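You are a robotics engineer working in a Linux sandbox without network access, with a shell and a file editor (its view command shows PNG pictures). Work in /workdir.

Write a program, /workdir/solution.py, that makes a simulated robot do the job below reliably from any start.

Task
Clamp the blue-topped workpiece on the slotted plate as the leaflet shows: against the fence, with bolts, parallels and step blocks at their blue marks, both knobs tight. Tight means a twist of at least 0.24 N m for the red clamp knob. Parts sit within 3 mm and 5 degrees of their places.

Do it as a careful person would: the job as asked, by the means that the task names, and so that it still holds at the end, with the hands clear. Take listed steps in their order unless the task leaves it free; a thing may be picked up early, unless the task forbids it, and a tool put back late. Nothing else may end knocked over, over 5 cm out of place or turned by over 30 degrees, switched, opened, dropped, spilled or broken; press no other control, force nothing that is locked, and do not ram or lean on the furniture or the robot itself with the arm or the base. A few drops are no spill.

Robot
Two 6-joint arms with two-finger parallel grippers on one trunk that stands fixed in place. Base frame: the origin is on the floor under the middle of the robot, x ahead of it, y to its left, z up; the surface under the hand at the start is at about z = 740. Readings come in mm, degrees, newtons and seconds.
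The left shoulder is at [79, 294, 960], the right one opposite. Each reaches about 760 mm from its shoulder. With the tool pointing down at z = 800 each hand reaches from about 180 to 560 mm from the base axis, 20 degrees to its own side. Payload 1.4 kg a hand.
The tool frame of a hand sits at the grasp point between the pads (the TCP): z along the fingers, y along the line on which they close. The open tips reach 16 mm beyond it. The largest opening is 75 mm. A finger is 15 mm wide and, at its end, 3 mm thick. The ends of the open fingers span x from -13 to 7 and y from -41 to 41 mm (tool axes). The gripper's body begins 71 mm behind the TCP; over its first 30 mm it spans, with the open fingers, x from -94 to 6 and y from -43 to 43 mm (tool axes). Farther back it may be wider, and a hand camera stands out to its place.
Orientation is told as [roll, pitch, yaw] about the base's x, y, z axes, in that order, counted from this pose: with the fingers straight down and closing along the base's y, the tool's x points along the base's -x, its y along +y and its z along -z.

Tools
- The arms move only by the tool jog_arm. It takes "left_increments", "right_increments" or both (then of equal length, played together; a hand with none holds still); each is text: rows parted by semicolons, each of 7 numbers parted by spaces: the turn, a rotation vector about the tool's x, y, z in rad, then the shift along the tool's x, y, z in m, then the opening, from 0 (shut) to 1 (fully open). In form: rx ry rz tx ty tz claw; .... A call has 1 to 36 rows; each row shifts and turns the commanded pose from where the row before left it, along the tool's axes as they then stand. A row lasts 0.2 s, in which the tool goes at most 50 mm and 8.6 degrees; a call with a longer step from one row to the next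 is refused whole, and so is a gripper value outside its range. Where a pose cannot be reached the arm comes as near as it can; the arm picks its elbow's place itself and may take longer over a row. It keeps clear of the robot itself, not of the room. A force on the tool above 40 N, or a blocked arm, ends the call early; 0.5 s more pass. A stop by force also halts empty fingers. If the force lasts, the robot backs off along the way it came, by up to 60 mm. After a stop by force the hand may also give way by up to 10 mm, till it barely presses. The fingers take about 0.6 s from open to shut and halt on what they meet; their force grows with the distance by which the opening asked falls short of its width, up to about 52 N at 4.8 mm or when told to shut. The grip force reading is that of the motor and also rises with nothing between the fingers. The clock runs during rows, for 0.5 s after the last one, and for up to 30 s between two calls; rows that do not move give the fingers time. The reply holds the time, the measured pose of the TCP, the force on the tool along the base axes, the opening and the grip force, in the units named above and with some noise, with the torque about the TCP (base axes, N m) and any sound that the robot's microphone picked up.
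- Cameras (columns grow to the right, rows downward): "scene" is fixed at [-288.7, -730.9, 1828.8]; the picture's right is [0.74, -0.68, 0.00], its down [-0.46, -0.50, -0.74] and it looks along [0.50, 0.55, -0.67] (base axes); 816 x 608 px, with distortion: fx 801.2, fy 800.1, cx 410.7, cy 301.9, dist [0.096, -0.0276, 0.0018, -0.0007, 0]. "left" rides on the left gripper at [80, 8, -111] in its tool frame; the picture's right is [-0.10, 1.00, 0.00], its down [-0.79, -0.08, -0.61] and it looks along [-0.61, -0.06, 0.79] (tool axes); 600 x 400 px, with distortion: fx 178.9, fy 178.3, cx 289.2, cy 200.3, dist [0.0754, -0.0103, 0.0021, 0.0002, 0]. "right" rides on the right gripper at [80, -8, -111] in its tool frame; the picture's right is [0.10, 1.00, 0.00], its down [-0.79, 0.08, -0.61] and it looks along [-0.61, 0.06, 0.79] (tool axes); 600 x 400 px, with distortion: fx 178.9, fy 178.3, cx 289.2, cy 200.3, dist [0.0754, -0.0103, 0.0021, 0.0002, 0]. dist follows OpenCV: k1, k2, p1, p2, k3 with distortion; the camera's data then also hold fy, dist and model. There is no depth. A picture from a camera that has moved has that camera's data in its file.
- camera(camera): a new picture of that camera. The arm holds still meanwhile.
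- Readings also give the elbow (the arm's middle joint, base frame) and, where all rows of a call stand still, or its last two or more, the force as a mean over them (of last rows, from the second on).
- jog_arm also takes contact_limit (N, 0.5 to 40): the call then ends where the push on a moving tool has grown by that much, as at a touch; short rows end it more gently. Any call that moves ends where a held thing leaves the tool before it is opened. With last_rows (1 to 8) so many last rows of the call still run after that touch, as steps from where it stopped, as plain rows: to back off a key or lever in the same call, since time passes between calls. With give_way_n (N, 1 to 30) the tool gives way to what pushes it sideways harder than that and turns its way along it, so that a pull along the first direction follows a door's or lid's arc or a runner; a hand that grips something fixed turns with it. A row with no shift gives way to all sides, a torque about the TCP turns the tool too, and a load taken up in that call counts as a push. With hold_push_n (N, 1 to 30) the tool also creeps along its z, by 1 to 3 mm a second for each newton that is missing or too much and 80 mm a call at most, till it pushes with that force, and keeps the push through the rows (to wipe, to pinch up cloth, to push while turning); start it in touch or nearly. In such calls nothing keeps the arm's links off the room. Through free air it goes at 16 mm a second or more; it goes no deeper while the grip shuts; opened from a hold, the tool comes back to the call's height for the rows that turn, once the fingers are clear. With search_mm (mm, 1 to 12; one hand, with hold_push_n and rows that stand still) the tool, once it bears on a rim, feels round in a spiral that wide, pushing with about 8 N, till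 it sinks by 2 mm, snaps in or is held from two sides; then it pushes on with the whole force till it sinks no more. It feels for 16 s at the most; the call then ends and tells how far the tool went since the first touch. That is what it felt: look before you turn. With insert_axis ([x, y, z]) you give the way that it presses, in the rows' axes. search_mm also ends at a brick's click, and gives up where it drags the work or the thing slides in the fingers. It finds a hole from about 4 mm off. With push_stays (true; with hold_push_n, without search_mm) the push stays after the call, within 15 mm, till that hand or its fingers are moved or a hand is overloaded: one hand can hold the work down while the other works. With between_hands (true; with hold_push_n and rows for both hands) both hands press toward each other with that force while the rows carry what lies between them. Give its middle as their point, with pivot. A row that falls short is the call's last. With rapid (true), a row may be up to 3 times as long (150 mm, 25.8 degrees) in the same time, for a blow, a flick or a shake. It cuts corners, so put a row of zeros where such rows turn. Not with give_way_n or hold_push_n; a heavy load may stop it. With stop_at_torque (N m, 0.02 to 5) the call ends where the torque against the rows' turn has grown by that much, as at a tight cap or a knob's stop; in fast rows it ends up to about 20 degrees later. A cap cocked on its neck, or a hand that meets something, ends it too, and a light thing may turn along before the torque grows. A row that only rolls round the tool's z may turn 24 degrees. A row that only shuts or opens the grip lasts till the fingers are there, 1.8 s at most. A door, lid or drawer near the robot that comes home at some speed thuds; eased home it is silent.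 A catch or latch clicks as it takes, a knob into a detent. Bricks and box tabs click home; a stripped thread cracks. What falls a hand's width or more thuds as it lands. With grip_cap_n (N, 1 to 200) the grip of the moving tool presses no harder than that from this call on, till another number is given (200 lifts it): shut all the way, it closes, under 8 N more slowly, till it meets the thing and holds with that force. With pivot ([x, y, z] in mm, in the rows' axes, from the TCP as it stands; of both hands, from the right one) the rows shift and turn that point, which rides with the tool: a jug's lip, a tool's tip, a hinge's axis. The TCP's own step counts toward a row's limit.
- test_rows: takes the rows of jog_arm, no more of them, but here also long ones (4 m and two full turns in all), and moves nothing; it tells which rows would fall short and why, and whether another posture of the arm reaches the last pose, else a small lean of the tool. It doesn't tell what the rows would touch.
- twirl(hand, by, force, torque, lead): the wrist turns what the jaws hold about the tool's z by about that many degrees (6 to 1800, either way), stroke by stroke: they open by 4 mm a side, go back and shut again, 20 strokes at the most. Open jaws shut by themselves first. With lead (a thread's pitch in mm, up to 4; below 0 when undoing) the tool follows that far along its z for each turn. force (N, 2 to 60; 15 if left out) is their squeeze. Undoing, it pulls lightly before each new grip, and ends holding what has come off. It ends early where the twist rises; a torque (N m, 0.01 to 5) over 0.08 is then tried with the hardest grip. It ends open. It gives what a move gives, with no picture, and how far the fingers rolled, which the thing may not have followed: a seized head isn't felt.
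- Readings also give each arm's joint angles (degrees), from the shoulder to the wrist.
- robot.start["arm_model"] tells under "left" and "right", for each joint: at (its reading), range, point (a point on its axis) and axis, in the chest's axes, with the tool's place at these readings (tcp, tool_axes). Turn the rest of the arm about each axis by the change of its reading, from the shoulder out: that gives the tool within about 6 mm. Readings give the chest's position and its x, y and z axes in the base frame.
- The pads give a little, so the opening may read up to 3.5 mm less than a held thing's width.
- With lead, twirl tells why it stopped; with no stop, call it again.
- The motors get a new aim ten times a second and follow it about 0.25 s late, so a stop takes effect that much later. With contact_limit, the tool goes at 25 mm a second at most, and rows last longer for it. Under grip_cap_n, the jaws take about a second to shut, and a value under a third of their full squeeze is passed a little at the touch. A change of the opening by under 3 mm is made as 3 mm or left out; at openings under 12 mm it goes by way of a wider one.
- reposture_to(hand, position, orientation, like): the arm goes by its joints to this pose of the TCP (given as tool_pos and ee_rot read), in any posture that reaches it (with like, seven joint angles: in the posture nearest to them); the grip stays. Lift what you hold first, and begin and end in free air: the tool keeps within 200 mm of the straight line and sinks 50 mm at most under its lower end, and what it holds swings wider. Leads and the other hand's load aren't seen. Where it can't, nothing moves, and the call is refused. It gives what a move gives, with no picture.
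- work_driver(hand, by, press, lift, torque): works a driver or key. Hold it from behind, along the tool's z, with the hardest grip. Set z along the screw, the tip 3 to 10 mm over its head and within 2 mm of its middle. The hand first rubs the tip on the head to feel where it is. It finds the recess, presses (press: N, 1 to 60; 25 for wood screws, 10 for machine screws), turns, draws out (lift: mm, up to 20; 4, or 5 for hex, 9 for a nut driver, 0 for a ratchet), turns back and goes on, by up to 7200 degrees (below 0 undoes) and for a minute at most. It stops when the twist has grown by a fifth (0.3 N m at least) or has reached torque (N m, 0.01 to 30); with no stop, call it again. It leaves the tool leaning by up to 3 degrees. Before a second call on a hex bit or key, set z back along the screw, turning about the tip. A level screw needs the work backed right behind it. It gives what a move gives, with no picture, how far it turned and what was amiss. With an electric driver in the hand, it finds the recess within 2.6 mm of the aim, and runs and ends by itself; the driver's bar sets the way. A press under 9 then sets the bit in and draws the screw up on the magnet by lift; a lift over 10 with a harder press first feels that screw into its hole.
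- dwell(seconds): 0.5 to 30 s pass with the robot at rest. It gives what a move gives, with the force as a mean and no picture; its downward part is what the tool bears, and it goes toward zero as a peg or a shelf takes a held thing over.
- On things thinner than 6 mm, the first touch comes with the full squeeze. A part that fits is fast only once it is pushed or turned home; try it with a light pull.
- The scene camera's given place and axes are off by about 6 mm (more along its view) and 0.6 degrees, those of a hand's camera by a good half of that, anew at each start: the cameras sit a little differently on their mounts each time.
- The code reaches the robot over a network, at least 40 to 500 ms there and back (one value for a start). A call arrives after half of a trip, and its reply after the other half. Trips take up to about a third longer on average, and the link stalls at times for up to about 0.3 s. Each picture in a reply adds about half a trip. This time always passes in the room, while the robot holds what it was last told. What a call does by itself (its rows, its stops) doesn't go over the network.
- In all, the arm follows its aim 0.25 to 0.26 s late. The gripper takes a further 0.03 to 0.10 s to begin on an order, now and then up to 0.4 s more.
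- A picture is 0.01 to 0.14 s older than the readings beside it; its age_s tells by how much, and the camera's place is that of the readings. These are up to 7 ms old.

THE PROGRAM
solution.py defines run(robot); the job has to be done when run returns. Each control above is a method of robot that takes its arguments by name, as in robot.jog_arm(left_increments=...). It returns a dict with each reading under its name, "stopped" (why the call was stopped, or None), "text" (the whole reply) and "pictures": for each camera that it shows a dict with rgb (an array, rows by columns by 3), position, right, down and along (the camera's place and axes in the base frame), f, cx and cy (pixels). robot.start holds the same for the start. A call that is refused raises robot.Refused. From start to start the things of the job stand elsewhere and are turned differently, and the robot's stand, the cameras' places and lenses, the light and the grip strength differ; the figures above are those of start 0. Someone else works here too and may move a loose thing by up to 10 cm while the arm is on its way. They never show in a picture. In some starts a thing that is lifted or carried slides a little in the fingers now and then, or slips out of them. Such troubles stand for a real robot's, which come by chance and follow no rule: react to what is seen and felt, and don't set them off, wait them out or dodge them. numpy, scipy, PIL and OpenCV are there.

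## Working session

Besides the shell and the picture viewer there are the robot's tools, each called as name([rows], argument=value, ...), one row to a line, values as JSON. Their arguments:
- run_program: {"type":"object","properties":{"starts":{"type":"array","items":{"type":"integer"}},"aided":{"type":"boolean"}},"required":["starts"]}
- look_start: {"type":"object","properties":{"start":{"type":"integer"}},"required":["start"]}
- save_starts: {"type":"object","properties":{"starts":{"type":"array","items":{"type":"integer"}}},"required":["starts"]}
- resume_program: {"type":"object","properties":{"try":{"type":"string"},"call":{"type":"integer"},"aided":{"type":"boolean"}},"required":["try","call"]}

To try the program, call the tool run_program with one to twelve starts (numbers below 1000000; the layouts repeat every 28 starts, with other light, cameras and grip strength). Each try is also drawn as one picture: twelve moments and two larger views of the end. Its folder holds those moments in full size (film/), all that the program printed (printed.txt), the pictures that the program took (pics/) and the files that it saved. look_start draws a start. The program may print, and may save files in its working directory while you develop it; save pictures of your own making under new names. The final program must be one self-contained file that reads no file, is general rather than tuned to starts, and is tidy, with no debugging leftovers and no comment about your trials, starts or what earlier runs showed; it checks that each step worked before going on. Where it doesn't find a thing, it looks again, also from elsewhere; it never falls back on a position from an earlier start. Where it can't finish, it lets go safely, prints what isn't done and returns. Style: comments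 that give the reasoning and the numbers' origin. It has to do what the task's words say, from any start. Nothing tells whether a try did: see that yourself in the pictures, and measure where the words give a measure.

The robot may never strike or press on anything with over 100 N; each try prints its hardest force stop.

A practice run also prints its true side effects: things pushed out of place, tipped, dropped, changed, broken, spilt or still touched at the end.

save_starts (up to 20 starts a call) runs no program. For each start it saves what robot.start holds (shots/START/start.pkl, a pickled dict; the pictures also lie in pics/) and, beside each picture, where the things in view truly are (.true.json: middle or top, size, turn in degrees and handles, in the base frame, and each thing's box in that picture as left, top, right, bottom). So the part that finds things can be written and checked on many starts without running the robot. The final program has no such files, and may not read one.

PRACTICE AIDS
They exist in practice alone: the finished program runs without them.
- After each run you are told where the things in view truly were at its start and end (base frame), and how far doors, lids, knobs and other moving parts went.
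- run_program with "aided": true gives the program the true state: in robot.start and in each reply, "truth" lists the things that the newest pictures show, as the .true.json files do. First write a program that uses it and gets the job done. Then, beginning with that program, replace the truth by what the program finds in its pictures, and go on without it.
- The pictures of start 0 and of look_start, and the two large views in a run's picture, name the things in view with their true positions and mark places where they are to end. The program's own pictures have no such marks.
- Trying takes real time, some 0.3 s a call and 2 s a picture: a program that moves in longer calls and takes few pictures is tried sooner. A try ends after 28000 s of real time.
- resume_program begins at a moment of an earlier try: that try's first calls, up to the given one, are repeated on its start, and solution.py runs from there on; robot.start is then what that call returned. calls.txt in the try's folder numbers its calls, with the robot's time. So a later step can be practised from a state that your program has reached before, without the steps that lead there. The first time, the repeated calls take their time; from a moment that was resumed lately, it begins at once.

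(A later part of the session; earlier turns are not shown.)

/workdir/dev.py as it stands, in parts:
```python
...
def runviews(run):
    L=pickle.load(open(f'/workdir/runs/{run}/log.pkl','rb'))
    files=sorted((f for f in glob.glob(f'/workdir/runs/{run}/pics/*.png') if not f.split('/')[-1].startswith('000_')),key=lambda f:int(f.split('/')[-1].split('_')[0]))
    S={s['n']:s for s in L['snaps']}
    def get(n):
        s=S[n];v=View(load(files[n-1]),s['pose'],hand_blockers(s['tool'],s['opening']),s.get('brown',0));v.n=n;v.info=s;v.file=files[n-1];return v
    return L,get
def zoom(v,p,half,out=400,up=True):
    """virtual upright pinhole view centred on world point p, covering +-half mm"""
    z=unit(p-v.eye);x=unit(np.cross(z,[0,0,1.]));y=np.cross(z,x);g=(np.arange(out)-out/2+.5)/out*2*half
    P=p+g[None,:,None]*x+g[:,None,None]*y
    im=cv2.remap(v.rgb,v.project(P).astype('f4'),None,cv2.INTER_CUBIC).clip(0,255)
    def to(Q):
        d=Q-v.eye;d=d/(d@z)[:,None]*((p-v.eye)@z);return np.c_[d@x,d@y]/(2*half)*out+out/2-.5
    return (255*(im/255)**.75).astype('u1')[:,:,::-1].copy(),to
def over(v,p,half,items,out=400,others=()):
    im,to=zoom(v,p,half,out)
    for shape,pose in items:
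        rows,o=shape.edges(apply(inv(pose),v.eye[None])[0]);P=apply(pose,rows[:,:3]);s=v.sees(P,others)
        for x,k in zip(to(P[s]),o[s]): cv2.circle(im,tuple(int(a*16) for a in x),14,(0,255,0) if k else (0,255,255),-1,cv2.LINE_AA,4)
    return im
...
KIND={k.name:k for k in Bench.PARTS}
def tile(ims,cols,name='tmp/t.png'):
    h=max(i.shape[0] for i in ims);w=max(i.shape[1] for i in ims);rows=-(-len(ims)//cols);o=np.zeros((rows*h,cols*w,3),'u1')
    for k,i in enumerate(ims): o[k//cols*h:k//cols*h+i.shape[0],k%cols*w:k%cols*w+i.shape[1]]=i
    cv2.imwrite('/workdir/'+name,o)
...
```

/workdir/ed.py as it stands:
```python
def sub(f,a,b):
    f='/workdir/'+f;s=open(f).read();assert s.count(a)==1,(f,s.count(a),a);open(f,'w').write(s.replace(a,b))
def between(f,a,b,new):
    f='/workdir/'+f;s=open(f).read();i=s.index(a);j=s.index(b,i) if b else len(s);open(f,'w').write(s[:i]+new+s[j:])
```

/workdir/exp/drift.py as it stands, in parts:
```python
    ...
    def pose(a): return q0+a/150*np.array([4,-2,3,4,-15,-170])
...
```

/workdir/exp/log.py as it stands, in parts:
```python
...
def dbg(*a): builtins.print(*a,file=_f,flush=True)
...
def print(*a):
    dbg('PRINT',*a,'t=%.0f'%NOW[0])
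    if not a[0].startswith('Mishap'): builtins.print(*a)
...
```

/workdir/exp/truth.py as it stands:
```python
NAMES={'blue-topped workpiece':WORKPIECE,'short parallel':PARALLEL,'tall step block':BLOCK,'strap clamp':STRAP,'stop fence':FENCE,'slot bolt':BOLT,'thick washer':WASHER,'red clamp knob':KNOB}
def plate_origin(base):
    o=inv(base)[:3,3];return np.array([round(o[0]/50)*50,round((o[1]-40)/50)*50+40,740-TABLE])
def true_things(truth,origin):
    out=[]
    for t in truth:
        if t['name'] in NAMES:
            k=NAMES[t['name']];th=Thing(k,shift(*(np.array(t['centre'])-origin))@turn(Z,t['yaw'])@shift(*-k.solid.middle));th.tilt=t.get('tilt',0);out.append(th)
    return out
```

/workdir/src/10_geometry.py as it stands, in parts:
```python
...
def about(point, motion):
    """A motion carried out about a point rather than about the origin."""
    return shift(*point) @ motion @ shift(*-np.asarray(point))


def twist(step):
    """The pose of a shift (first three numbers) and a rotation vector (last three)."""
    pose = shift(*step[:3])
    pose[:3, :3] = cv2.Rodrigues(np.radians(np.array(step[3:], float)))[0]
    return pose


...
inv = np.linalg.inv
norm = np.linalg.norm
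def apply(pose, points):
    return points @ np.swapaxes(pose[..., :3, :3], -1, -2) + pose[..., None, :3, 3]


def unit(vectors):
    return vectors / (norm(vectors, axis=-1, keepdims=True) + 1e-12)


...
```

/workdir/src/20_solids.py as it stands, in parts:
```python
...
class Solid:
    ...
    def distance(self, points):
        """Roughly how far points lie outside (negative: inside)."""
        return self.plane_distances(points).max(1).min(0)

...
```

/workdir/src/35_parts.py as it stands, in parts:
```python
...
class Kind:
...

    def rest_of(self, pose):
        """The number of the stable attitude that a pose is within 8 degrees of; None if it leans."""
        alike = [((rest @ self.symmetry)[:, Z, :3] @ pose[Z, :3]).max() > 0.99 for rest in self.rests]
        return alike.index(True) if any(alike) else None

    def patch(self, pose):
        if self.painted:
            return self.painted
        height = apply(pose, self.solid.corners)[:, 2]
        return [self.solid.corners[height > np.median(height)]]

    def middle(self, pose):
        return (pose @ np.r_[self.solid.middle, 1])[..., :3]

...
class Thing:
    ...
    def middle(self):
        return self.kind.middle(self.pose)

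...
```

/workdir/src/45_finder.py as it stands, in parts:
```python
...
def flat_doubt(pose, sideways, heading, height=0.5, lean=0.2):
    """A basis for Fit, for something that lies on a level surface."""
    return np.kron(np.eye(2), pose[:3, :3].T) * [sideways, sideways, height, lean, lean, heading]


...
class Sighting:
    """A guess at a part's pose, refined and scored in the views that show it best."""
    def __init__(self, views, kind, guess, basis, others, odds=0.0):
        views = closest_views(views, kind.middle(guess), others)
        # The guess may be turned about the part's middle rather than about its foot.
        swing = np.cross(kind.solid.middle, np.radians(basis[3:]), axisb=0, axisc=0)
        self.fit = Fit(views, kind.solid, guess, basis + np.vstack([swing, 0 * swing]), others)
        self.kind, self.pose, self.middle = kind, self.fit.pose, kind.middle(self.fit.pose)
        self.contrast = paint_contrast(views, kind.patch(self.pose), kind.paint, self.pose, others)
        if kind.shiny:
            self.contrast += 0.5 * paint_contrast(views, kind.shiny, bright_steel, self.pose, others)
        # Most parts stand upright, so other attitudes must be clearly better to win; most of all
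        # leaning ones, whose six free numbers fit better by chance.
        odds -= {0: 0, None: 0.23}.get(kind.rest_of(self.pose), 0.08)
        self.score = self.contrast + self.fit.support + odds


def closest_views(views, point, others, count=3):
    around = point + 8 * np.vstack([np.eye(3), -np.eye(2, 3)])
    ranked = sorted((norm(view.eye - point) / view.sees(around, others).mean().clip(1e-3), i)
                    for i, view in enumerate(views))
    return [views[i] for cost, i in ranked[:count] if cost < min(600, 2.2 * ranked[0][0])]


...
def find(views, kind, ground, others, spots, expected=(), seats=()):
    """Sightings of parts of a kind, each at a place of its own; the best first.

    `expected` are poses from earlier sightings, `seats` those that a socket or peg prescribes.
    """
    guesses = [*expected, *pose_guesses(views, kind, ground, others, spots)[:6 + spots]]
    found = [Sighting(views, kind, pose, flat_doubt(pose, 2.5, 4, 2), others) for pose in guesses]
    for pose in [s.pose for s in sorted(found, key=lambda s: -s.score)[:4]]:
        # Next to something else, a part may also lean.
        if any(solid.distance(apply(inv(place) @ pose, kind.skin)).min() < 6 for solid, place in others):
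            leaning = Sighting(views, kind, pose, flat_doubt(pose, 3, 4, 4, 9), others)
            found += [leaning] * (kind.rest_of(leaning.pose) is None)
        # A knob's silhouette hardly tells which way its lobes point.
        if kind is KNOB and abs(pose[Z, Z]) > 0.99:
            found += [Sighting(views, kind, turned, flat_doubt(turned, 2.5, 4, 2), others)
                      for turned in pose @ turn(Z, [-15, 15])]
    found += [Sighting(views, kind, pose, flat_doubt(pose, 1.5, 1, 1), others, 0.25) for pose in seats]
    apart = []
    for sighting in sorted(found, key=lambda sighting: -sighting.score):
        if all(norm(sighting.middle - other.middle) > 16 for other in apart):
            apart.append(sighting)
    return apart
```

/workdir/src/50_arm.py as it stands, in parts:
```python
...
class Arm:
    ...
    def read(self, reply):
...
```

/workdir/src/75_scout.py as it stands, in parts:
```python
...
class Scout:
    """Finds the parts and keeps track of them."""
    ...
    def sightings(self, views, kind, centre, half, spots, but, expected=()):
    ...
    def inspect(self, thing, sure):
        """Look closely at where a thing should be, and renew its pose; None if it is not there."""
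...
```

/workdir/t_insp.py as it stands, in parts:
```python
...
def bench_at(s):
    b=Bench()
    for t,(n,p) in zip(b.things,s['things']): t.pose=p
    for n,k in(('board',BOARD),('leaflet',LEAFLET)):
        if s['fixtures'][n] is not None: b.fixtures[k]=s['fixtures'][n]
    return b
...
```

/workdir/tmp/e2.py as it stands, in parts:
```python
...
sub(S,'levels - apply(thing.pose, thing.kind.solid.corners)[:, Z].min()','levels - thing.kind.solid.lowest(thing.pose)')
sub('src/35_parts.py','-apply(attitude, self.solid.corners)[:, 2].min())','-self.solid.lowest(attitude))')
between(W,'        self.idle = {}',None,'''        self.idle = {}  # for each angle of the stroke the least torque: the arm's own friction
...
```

```bash
cd /workdir; for a in "027_start25 70" "026_start9 66" "026_start16 327" "026_start16 137" "027_start19 200" "026_start18 178"; do set -- $a; echo "== $a"; grep -A9 "sightings .* \[$2, " runs/$1/dbg.txt | grep -v "snap\|grip\|settle" | cut -c1-150 | head -6; done; cat > t_one.py <<'E'
from t_insp import *
run,name,n=sys.argv[1],sys.argv[2],int(sys.argv[3])
L,get=runviews(run);k=KIND[name];vs=[get(n),get(n+1)];b=bench_at(vs[0].info);b.begun=True;sc=Scout(types.SimpleNamespace(bench=b))
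txt=open(f'runs/{run}/dbg.txt').read();m=re.search(r'sightings %s \[%d, \d+\].*\n(?:   sightings.*\n)*  inspect [a-z ]+ \(([-\d.]+) ([-\d.]+)'%(name,n),txt)
t=min((t for t in b.things if t.kind is k and t.pose is not None),key=lambda t:norm(t.pose[:2,3]-[float(m.group(1)),float(m.group(2))]))
S0=Sighting.__init__
def w(self,views,kind,guess,basis,*a):
    S0(self,views,kind,guess,basis,*a)
    if kind is k and norm(self.middle-t.middle)<20: print('  %.2f = %.2f+%.2f'%(self.score,self.contrast,self.fit.support),self.middle.round(1),'tilt %.0f'%np.degrees(np.arccos(self.pose[2,2].clip(-1,1))),'lean' if abs(basis).max()>6 else '')
Sighting.__init__=w
sc.views_of=lambda *a:vs;sc.inspect(t,.9)
if t.pose is not None: tile([over(v,t.middle,45,[(k.solid,t.pose)]) for v in vs]+[zoom(v,t.middle,45)[0] for v in vs],4)
E
export OMP_NUM_THREADS=1; python t_one.py 027_start25 washer 332; echo; python t_one.py 026_start9 fence 66
```

```text
== 027_start25 70
   sightings fence [70, 71] 0.86+0.39 [ 150. -325.   -8.] | 0.15+0.10 [ 126. -334.    7.]
   sightings bearing cap [70, 71] 0.49+0.21 [ 141. -330.  -12.] | 0.36+0.09 [ 137. -312.  -13.]
  inspect fence (163.8 -315.5 0.4 yaw -60.6 tilt 112.5) err [8.7 2.6 4.1] yaw 2 T68 cpu 43
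 pick fence right cost 11.0 w 56 tilt 38 q [-14.  63.  61.  25.  65. -38.] hold [-23.  -0.  20. -80.  80. -62.] to (-108.5 29.5 -23.0 yaw -60.0 tilt 9
     sight c=0.85 s=0.42 n=106
   track fence (163.3 -314.0 0.1 yaw -60.9 tilt 112.5) moved [-1.7 -0.3 -0.2 -0.  -0.3  0.1] err [8.1 4.2 3.9] yaw 2 T68
== 026_start9 66
   sightings fence [66, 67] 0.83+0.30 [  71. -197.   -5.] | 0.59+0.22 [  87. -199.  -14.] | 0.45+0.11 [  68. -212.    7.] | 0.22+0.11 [  55. -177.   -
   sightings bearing cap [66, 67] 0.45+0.10 [  80. -198.  -16.]
  inspect fence (72.7 -199.5 -26.1 yaw 86.1 tilt 11.3) err [ 1.   2.2 -0.4] yaw 0 T13 cpu 50
 pick fence right cost 4.6 w 14 tilt 27 q [ 13.  58.  63.  44.  66. -71.] hold [  22.    0.   27.   -0. -142.   -0.] to (32.0 0.0 -10.0 yaw 90.0 tilt 
     sight c=0.85 s=0.51 n=106
   track fence (72.3 -198.6 -26.1 yaw 86.6 tilt 11.3) moved [ 0.9  0.5  0.2 -0.  -0.   0.4] err [ 0.5  3.1 -0.5] yaw 1 T13
== 026_start16 327
   sightings knob [327, 328] 0.68+0.52 [-152. -402.  -17.]
  inspect knob (-149.9 -404.3 -28.0 yaw 25.7 tilt 12.4) err [-0.4  0.2 -0.2] yaw -0 T13 cpu 117
 pick knob right cost 3.7 w 30 tilt 10 q [-25.  43.  99.  48.  88.  18.] hold [ -3.   0.  22. -31. 155.  -6.] to (0.4 43.5 64.3 yaw 135.0 tilt 0.0)
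     sight c=0.47 s=0.48 n=106
   track knob (-151.0 -404.3 -28.0 yaw 26.1 tilt 12.4) moved [-1.   0.4  0.2  0.  -0.1  0. ] err [-1.5  0.2 -0.2] yaw -0 T13
     sight c=0.50 s=0.47 n=106
== 026_start16 137
   sightings parallel [137, 138] 0.80+0.62 [-45. 241. -22.] | 0.37+0.30 [-24. 239. -25.] | 0.17+0.05 [-96. 231.   5.]
  inspect parallel (-45.5 241.6 -30.0 yaw 88.1 tilt 0.6) err [ 0.5  0.5 -0. ] yaw 0 cpu 68
 pick parallel left cost 3.3 w 10 tilt 23 q [ 11.  31. 120.   8.  94.   8.] hold [ -18.   -0.   31. -115. -115.   23.] to (-11.7 20.0 0.0 yaw 90.0 til
     sight c=0.86 s=0.89 n=96
   track parallel (-45.5 241.6 -30.0 yaw 88.0 tilt 0.6) moved [ 0.  -0.   0.  -0.   0.1 -0.1] err [0.5 0.6 0. ] yaw -0
     sight c=0.86 s=0.72 n=96
== 027_start19 200
   sightings parallel [200, 201] 0.40+0.68 [-4. 21.  8.] | 0.27+0.17 [37. 40.  7.] | 0.32+0.11 [14. 48.  6.] | 0.10+0.18 [12. 13. 36.]
  inspect parallel (-4.0 21.2 0.5 yaw 89.9 tilt 0.0) err [7.  0.2 0.5] yaw -0 cpu 87
   sightings parallel [202, 203] 0.50+0.57 [-11.  21.   8.] | 0.81+0.81 [49. 64.  5.] | 0.41+0.60 [14. 37.  7.] | 0.21+0.12 [29. 48.  2.]
  inspect parallel (-10.9 21.1 0.1 yaw 89.9 tilt 0.0) err [0.1 0.1 0.1] yaw -0 cpu 88
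 pick parallel left cost 3.6 w 10 tilt 23 q [ 40.  42.  91.  30. 101.  38.] hold [ -18.   -0.   31. -115. -115.   23.] to (-12.2 20.0 0.0 yaw 90.0 til
     sight c=0.36 s=0.75 n=96
== 026_start18 178
   sightings strap [178, 179] 0.82+0.54 [ 87. 224. -29.] | 0.56+0.24 [ 77. 226. -16.]
   sightings step block [178, 179] 0.48+0.23 [ 81. 213. -10.]
  inspect strap (86.7 224.2 -33.7 yaw -116.6 tilt 0.1) err [ 3.7  1.2 -3.7] yaw 0 cpu 80
 pick strap left cost 5.8 w 24 tilt 8 q [ 28.  75.  37.  72.  97. -89.] hold [ -5.   0.  21.   0. 173.   0.] to (-125.0 50.0 -30.0 yaw -150.0 tilt 0.0
     sight c=0.58 s=0.40 n=132
   track strap (89.6 219.8 -33.7 yaw -117.3 tilt 0.1) moved [ 2.6  4.6  0.   0.  -0.  -0.7] err [ 6.6 -3.2 -3.7] yaw -0
  0.24 = 0.09+0.15 [  31.4 -262.7  -10.6] tilt 0 
  0.65 = 0.31+0.34 [  27.  -263.7  -18.7] tilt 0 
  0.72 = 0.38+0.34 [  27.3 -264.   -18.8] tilt 6 lean
  1.24 = 0.76+0.48 [  23.7 -263.   -10.5] tilt 4 lean
  0.35 = 0.01+0.09 [  38.3 -266.1  -10.7] tilt 0 

  0.89 = 0.83+0.30 [  71.1 -196.7   -5.4] tilt 11 
  0.94 = 0.74+0.20 [  67.8 -194.4   -2.4] tilt 0 
  0.79 = 0.72+0.15 [  75.4 -202.    -1.1] tilt 180 
  0.72 = 0.59+0.21 [  77.6 -200.2  -14.5] tilt 90 
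  0.73 = 0.59+0.22 [  87.3 -198.8  -14.3] tilt 90 
  0.48 = 0.45+0.11 [  68.  -212.2    6.6] tilt 90 
  0.46 = 0.44+0.10 [  65.9 -204.5    7.4] tilt 90 
  0.31 = 0.30+0.09 [  63.8 -186.4   -2.9] tilt 90 
  0.92 = 0.84+0.31 [  70.5 -196.7   -5.5] tilt 12 lean
  0.92 = 0.85+0.31 [  70.9 -196.8   -5.5] tilt 12 lean
  0.91 = 0.79+0.20 [  72.9 -198.6    2.2] tilt 177 lean
  0.52 = 0.62+0.13 [  85.3 -198.3  -11.4] tilt 114 lean
```

```bash
cd /workdir; python - <<'E'
from ed import *
f='src/35_parts.py'
between(f,'''    def rest_of(self, pose):''','''    def patch(self''','''    def levelled(self, pose):
        """The pose turned about its middle into the nearest stable attitude, and by what angle."""
        ups = (np.array(self.rests)[:, None] @ self.symmetry)[..., Z, :3].reshape(-1, 3)
        up = ups[(ups @ pose[Z, :3]).argmax()]
        angle = np.degrees(np.arccos(min(up @ pose[Z, :3], 1)))
        tilt = twist(np.r_[0, 0, 0, angle * unit(np.cross(up, pose[Z, :3]))])
        return pose @ about(self.solid.middle, tilt), angle

''')
f='src/45_finder.py'
between(f,'''        # Most parts stand upright''','\n\ndef closest_views','''        # Most parts stand upright, so other attitudes must be clearly better to win; most of all
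        # one that leans with nothing known to lean on.
        if kind.levelled(self.pose)[1] > 6:
            gap = min(solid.distance(apply(inv(pose) @ self.pose, kind.skin)).min() for solid, pose in others)
            odds -= 0.1 if gap < 6 else 0.22
        elif (self.pose @ kind.symmetry)[:, Z, Z].max() < 0.9:
            odds -= 0.08
        self.score = self.contrast + self.fit.support + odds
''')
between(f,'''        # Next to something else, a part may also lean.''','''        # A knob's silhouette''','''        # A part may also lean on something, or lie higher.
        free = Sighting(views, kind, pose, flat_doubt(pose, 3, 4, 4, 9), others)
        level, lean = kind.levelled(free.pose)
        found += [Sighting(views, kind, level, flat_doubt(level, 2, 2, 2), others)] + [free] * int(lean > 6)
''')
E
export OMP_NUM_THREADS=1; grep -A1 "sightings parallel" runs/027_start20/dbg.txt | grep -B1 inspect | cut -c1-140 | head -4; for a in "027_start25 washer 332" "026_start9 fence 66" "026_start16 knob 327" "026_start16 parallel 137"; do echo == $a; python t_one.py $a | sort -r | head -4; done
```

```text
   sightings parallel [76, 77] 0.71+0.65 [-64. 232. -20.] | 0.38+0.11 [-48. 209.   5.] | 0.29+0.07 [-47. 280.   3.]
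  inspect parallel (-61.9 230.8 -28.5 yaw 139.7 tilt 16.1) err [ 1.4 -1.8  1.2] yaw -0 cpu 49
== 027_start25 washer 332
  1.26 = 0.76+0.50 [  23.6 -263.1  -10.5] tilt 0 
  1.24 = 0.76+0.48 [  23.7 -263.   -10.5] tilt 4 lean
  0.70 = 0.34+0.35 [  26.5 -263.6  -17.4] tilt 0 
  0.65 = 0.31+0.34 [  27.  -263.7  -18.7] tilt 0 
== 026_start9 fence 66
  1.05 = 0.85+0.31 [  70.9 -196.8   -5.5] tilt 12 lean
  1.05 = 0.84+0.31 [  70.5 -196.7   -5.5] tilt 12 lean
  1.02 = 0.83+0.30 [  71.1 -196.7   -5.4] tilt 11 
  0.97 = 0.79+0.18 [  69.6 -195.7   -4.4] tilt 0 
== 026_start16 knob 327
  0.99 = 0.62+0.36 [-153.  -401.2  -17.1] tilt 0 
  0.99 = 0.62+0.36 [-153.  -401.2  -17.1] tilt 0 
  0.98 = 0.68+0.52 [-151.8 -402.3  -17.4] tilt 12 lean
  0.98 = 0.63+0.36 [-152.9 -401.2  -17.2] tilt 0 
== 026_start16 parallel 137
  1.42 = 0.80+0.62 [-45.5 241.5 -22.1] tilt 1 lean
  1.42 = 0.80+0.62 [-45.4 241.5 -22.1] tilt 1 lean
  1.42 = 0.79+0.62 [-45.5 241.4 -22.1] tilt 0 
  1.42 = 0.79+0.62 [-45.5 241.4 -22.1] tilt 0 
```

```bash
cd /workdir && ls && wc -l src/*
```

```text
build.py
cal1.py
cal2.py
cal3.py
dbg.txt
dev.py
drift.py
drift2.py
ds.py
ed.py
exp
fin.py
fing1.py
geo.py
holds.py
kin.py
lib0.py
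mis.sh
mont.py
pics
plot.py
ql.py
rect.py
resume.py
runs
shots
sl.sh
solution.py
src
start0
sv.py
t_asg.py
t_asg2.py
t_bolt.py
t_close.py
t_find.py
t_fing.py
t_fing2.py
t_fric.py
t_insp.py
t_knob.py
t_load.py
t_one.py
t_org.py
t_plan.py
t_slide.py
tab.py
td.py
tmp
tv.py
vis0.py
   124 src/10_geometry.py
   126 src/20_solids.py
    90 src/30_models.py
   270 src/35_parts.py
   167 src/40_vision.py
   246 src/45_finder.py
   319 src/50_arm.py
   121 src/60_bench.py
   185 src/70_rig.py
   144 src/75_scout.py
   175 src/80_planner.py
   297 src/85_handler.py
   102 src/87_winder.py
   234 src/90_job.py
  2600 total
```

```bash
cd /workdir && cat src/90_job.py
```

```text
# ---------------------------------------------------------------- the job

def lengthwise(x, y, z, end=1):
    """A pose on the plate with the part's x along the slots, pointing to the plate's `end`."""
    return shift(x, y, z) @ turn(Z, 90 * end)


def nearest(poses, pose):
    return poses[norm(untwist(inv(pose) @ poses), axis=1).argmin()]


class Job:
    """The leaflet's steps. Heights follow from the parts' sizes, places from the blue marks."""

    # For each attempt at a step, in mm; the task allows 3, and measuring errs by up to 0.5.
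    SLACKS = (1.8, 1.8, 2.0, 2.0, 2.2, 2.2, 2.4, 2.4, 2.6, 2.6)
    # A washer will follow its bolt. A block is aimed 0.7 mm outward, to leave its strap room.
    EXTRA_SLACK = {WASHER: 1.5, BLOCK: -0.4}
    # The workpiece with the fence behind it, as one thing to be pinched.
    PAIR = Kind("workpiece", WORKPIECE.solid, None, None, turns(1), [],
                [Pinch(shift(y=-7), 64, (-9, 9, 2, 12))])

    def __init__(self, robot):
        self.rig = Rig(robot)
        self.bench, self.scout = self.rig.bench, Scout(self.rig)
        self.handler = Handler(self.rig, self.scout)
        self.placed = {}  # (kind, end of the plate) -> thing

    def fetch(self, thing, pose, **wishes):
        """Take a thing up for a pose; returns the arm and the pose's equal that suits the grasp."""
        kind = thing.kind
        move = self.handler.fetch(thing, lambda: Stop(self.rig, kind, pose @ kind.symmetry,
                                                      self.bench.relief([thing]), **wishes))
        return move.arm, move.end

    def take_in_place(self, thing, goal, **wishes):
        """Grip a part that has only to be shifted; returns the same as `fetch`."""
        kind = thing.kind
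        stop = Stop(self.rig, kind, thing.pose @ kind.symmetry, self.bench.relief([thing]),
                    [shift(*kind.middle(goal) - thing.middle)], **wishes)
        move = Move(stop, stop).feasible()
        self.handler.grasp(thing, move)
        return move.arm, nearest(goal @ kind.symmetry, move.start)

    def stand(self, thing, goal):
        """Stand a part on the plate or on the parallels, coming down well clear of the fence."""
        if thing.nearly_placed():
            arm, pose = self.take_in_place(thing, goal, tilt=30)
        else:
            arm, pose = self.fetch(thing, goal, tilt=30)
            self.handler.carry(arm, shift(-4) @ pose)
            arm.line(shift(-4, 0, 9) @ pose @ inv(arm.hold), 5)
        self.handler.put(arm, pose)
        self.handler.release(arm, pose)

    def enter_slot(self, thing, goal):
        """Stand a bolt in the end pocket and work its head under the slot's lips."""
        handler, way = self.handler, -LAND_END - 11 - goal[Y, 3]
        arm, pose = self.fetch(thing, goal, tilt=30, closing=Y,
                               moves=[shift(y=y) for y in np.linspace(way - 5, 0, 5)[:-1]])
        mouth = shift(y=way) @ pose
        handler.carry(arm, shift(y=-5) @ mouth)
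        handler.push(arm, shift(0, -5, 6) @ mouth)
        for aside in (0, 0, 0.7, -0.7, 1.4, -1.4):  # the head has 0.6 mm of play to each side
            handler.touch_down(arm, shift(aside, -1.8) @ mouth, 0.35)
            if handler.push(arm, shift(aside, 12, -2) @ mouth)[Y] < 9:
                return arm, pose
            handler.push(arm, shift(y=-6) @ mouth)
        raise Mishap("a bolt would not enter the slot")

    def slide_in(self, thing, goal):
        """Bring a bolt to its mark. Gripped, it would tilt the soft wrist and wedge in the slot,
        so one open finger, leaning back, pushes it along with its very tip."""
        handler = self.handler
        if thing.pose is not None and in_slot(BOLT, thing.pose):
            self.scout.review([thing], 4)
            arm, pose = self.take_in_place(thing, goal, closing=Y)
        else:
            arm, pose = self.enter_slot(thing, goal)
        tool = pose @ inv(arm.hold)
        tool = raised(tool, 3 - (tool[Z] @ HAND_OUTLINE[:2].T).min())
        way = (arm.tool - tool)[Y, 3]
        ahead = -np.sign(way) * 6  # at this opening the bolt trails the hand's middle by 6 mm
        arm.grip(20)
        arm.load, thing.pose = None, shift(y=way) @ pose
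        leaning = about(goal[:3, 3] * [1, 1, 0], turn(X, 0.8 * ahead)) @ tool
        for y in np.linspace(way, ahead, int(abs(way) / 15) + 2):
            arm.line(shift(y=y) @ leaning, 5)
            lag = arm.miss(shift(y=y) @ leaning, handler.PAD_MIDDLE)[Y]
            thing.pose = shift(y=y - lag - ahead) @ pose
            if abs(lag) > 10:
                raise Mishap("a bolt sticks in the slot")
        arm.line(tool, 4)
        self.rig.snap(arm)
        arm.settle(tool, [1.5, 0.5, 2, 1, 1.5, 2], handler.PAD_MIDDLE)
        for opening in (6, 20):  # closing centres it
            arm.grip(opening)
        handler.lift(arm)
        thing.pose = pose
        handler.track(thing, arm, 1.5, 0.15)

    def plug_in(self, thing, goal):
        """Set the fence's pins into their holes."""
        arm, pose = self.fetch(thing, goal, tilt=30)
        self.handler.insert(arm, raised(pose, 10), 10)
        self.handler.lower(arm, pose)
        self.handler.release(arm, pose)

    def seat(self, thing, goal):
        """Stand the workpiece just short of the fence, then pinch the two together."""
        handler = self.handler
        self.stand(thing, shift(-1.8) @ goal)
        thing.pose = nearest(thing.pose @ WORKPIECE.symmetry, goal)
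        stop = Stop(self.rig, self.PAIR, goal[None], self.bench.relief([thing]))
        move = Move(stop, stop).feasible()
        handler.straddle(thing, move)
        handler.close(thing, move)
        thing.pose = shift(y=thing.pose[Y, 3]) @ goal
        move.arm.grip(MAX_OPENING)
        handler.lift(move.arm)
        handler.track(thing, move.arm, 1.5, 0.15)

    def bolt_tip(self, goal):
        bolt = self.placed[BOLT, np.sign(goal[Y, 3])]
        self.scout.review([bolt])
        return apply(bolt.pose, np.array([[0, 0, 78]]))[0]

    def lay_strap(self, thing, goal):
        """Lower a strap over its bolt, well clear of the block's top step, then back onto the
        step below."""
        handler, tip, end = self.handler, self.bolt_tip(goal), np.sign(goal[Y, 3])
        # Its heel keeps 2 mm off the top step, which begins 13.5 mm beyond the block's middle.
        excess = end * (goal[Y, 3] - self.placed[BLOCK, end].middle[Y]) + 35 + 2 - 13.5
        goal = shift(y=-end * np.clip(excess, 0, 1)) @ goal
        if thing.nearly_placed():
            arm, pose = self.take_in_place(thing, goal, tilt=25)
        else:
            arm, pose = self.fetch(thing, goal, tilt=25)
            inward = shift(tip[X], -3 * end) @ pose
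            handler.insert(arm, raised(inward, tip[Z] - goal[Z, 3]), 12)
            handler.lower(arm, raised(inward, 7))
        handler.put(arm, shift(tip[X] / 2) @ pose)
        handler.release(arm, pose)

    def lay_washer(self, thing, goal):
        """Lower a washer over its bolt and let it drop the last bit, for the fingers' sake."""
        handler, tip = self.handler, self.bolt_tip(goal)
        arm, pose = self.fetch(thing, shift(*tip[:2], goal[Z, 3] + 4), tilt=25)
        handler.insert(arm, raised(pose, tip[Z] - goal[Z, 3] - 4), 11)
        handler.release(arm, raised(pose, -4))

    def screw_on(self, knob, goal):
        """Set a knob on its bolt, down which it slides by 8 mm to the thread, and wind it tight."""
        handler = self.handler
        if not knob.near_goal():
            arm, pose = self.fetch(knob, shift(*self.bolt_tip(goal)), tilt=20)
            handler.insert(arm, pose, 8)
            handler.let_go(arm, raised(pose, -8))
            handler.track(knob, arm, 0.8, 0.5)
        # If it has been tightened off its mark, two turns back set the bolt free again.
        Winder(handler, knob, goal).tighten(back=720 * (knob.pose[Z, 3] < goal[Z, 3] + 1))

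    def steps(self):
        for end in (1, -1):
            yield BOLT, end, lengthwise(0, end * BOLT_Y, SLOT_FLOOR), self.slide_in
        yield FENCE, 0, lengthwise(FENCE_X, 0, -10), self.plug_in
        for end in (-1, 1):
            yield PARALLEL, end, lengthwise(-12.2, end * PARALLEL_Y, 0), self.stand
        yield WORKPIECE, 0, lengthwise(0, 0, 16), self.seat
        for end in (-1, 1):
            yield BLOCK, end, lengthwise(0, end * 78.2, 0, end), self.stand
        for end in (-1, 1):
            yield STRAP, end, lengthwise(0, end * 55, 36, end), self.lay_strap
        for end in (-1, 1):
            yield WASHER, end, shift(*self.placed[BOLT, end].pose[:2, 3], 46), self.lay_washer
        for end in (-1, 1):
            yield KNOB, end, shift(0, end * BOLT_Y, 50), self.screw_on

    def is_done(self, thing, slack):
        """Whether a thing that was let go in a mishap has come to rest in its place anyway."""
        if thing.kind in (WORKPIECE, KNOB) or not thing.near_goal():
            return False  # these two take more than placing
        self.scout.locate(thing)
        return thing.error() < slack

    def do(self, kind, end, goal, skill):
        """Carry out one step, and again after a mishap, each time with a little more slack."""
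        free = [t for t in self.bench.things if t.kind is kind and t not in self.placed.values()]
        thing = min(free, key=lambda t: np.inf if t.pose is None else norm(t.middle - goal[:3, 3]))
        thing.goal = goal
        for attempt, slack in enumerate(np.add(self.SLACKS, self.EXTRA_SLACK.get(kind, 0))):
            try:
                if attempt:
                    self.handler.recover()
                if not (attempt and self.is_done(thing, slack)):
                    skill(thing, goal)
                if thing.error() > 1:
                    self.scout.review([thing])
                if thing.error() > slack:
                    raise Mishap(f"a {kind.name} is {thing.error():.1f} mm off its place")
                self.placed[kind, end] = thing
                return
            except Mishap as mishap:
                print(f"Mishap: {mishap}.")
        raise Mishap(f"a {kind.name} could not be put in its place")

    def inspect(self):
        """Measure the clamp once more, since tightening may have shifted something."""
        for side in (-1, 1):
            self.scout.review([thing for (kind, end), thing in self.placed.items()
                               if end * side >= 0 and kind in (WORKPIECE, BLOCK, STRAP, KNOB)])

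    def report(self):
        faults = [f"{thing.kind.name} not placed" if thing not in self.placed.values()
                  else f"{thing.kind.name} {thing.error():.1f} mm off" for thing in self.bench.things
                  if thing not in self.placed.values() or thing.error() > 3]
        print("Not done: " + ", ".join(faults) + "." if faults else "The workpiece is clamped.")

    def run(self):
        try:
            self.scout.survey()
            for step in self.steps():
                self.do(*step)
            self.inspect()
        except Mishap as mishap:
            print(f"Stopping: {mishap}.")
        self.handler.withdraw()
        self.report()


def run(robot):
    Job(robot).run()
```

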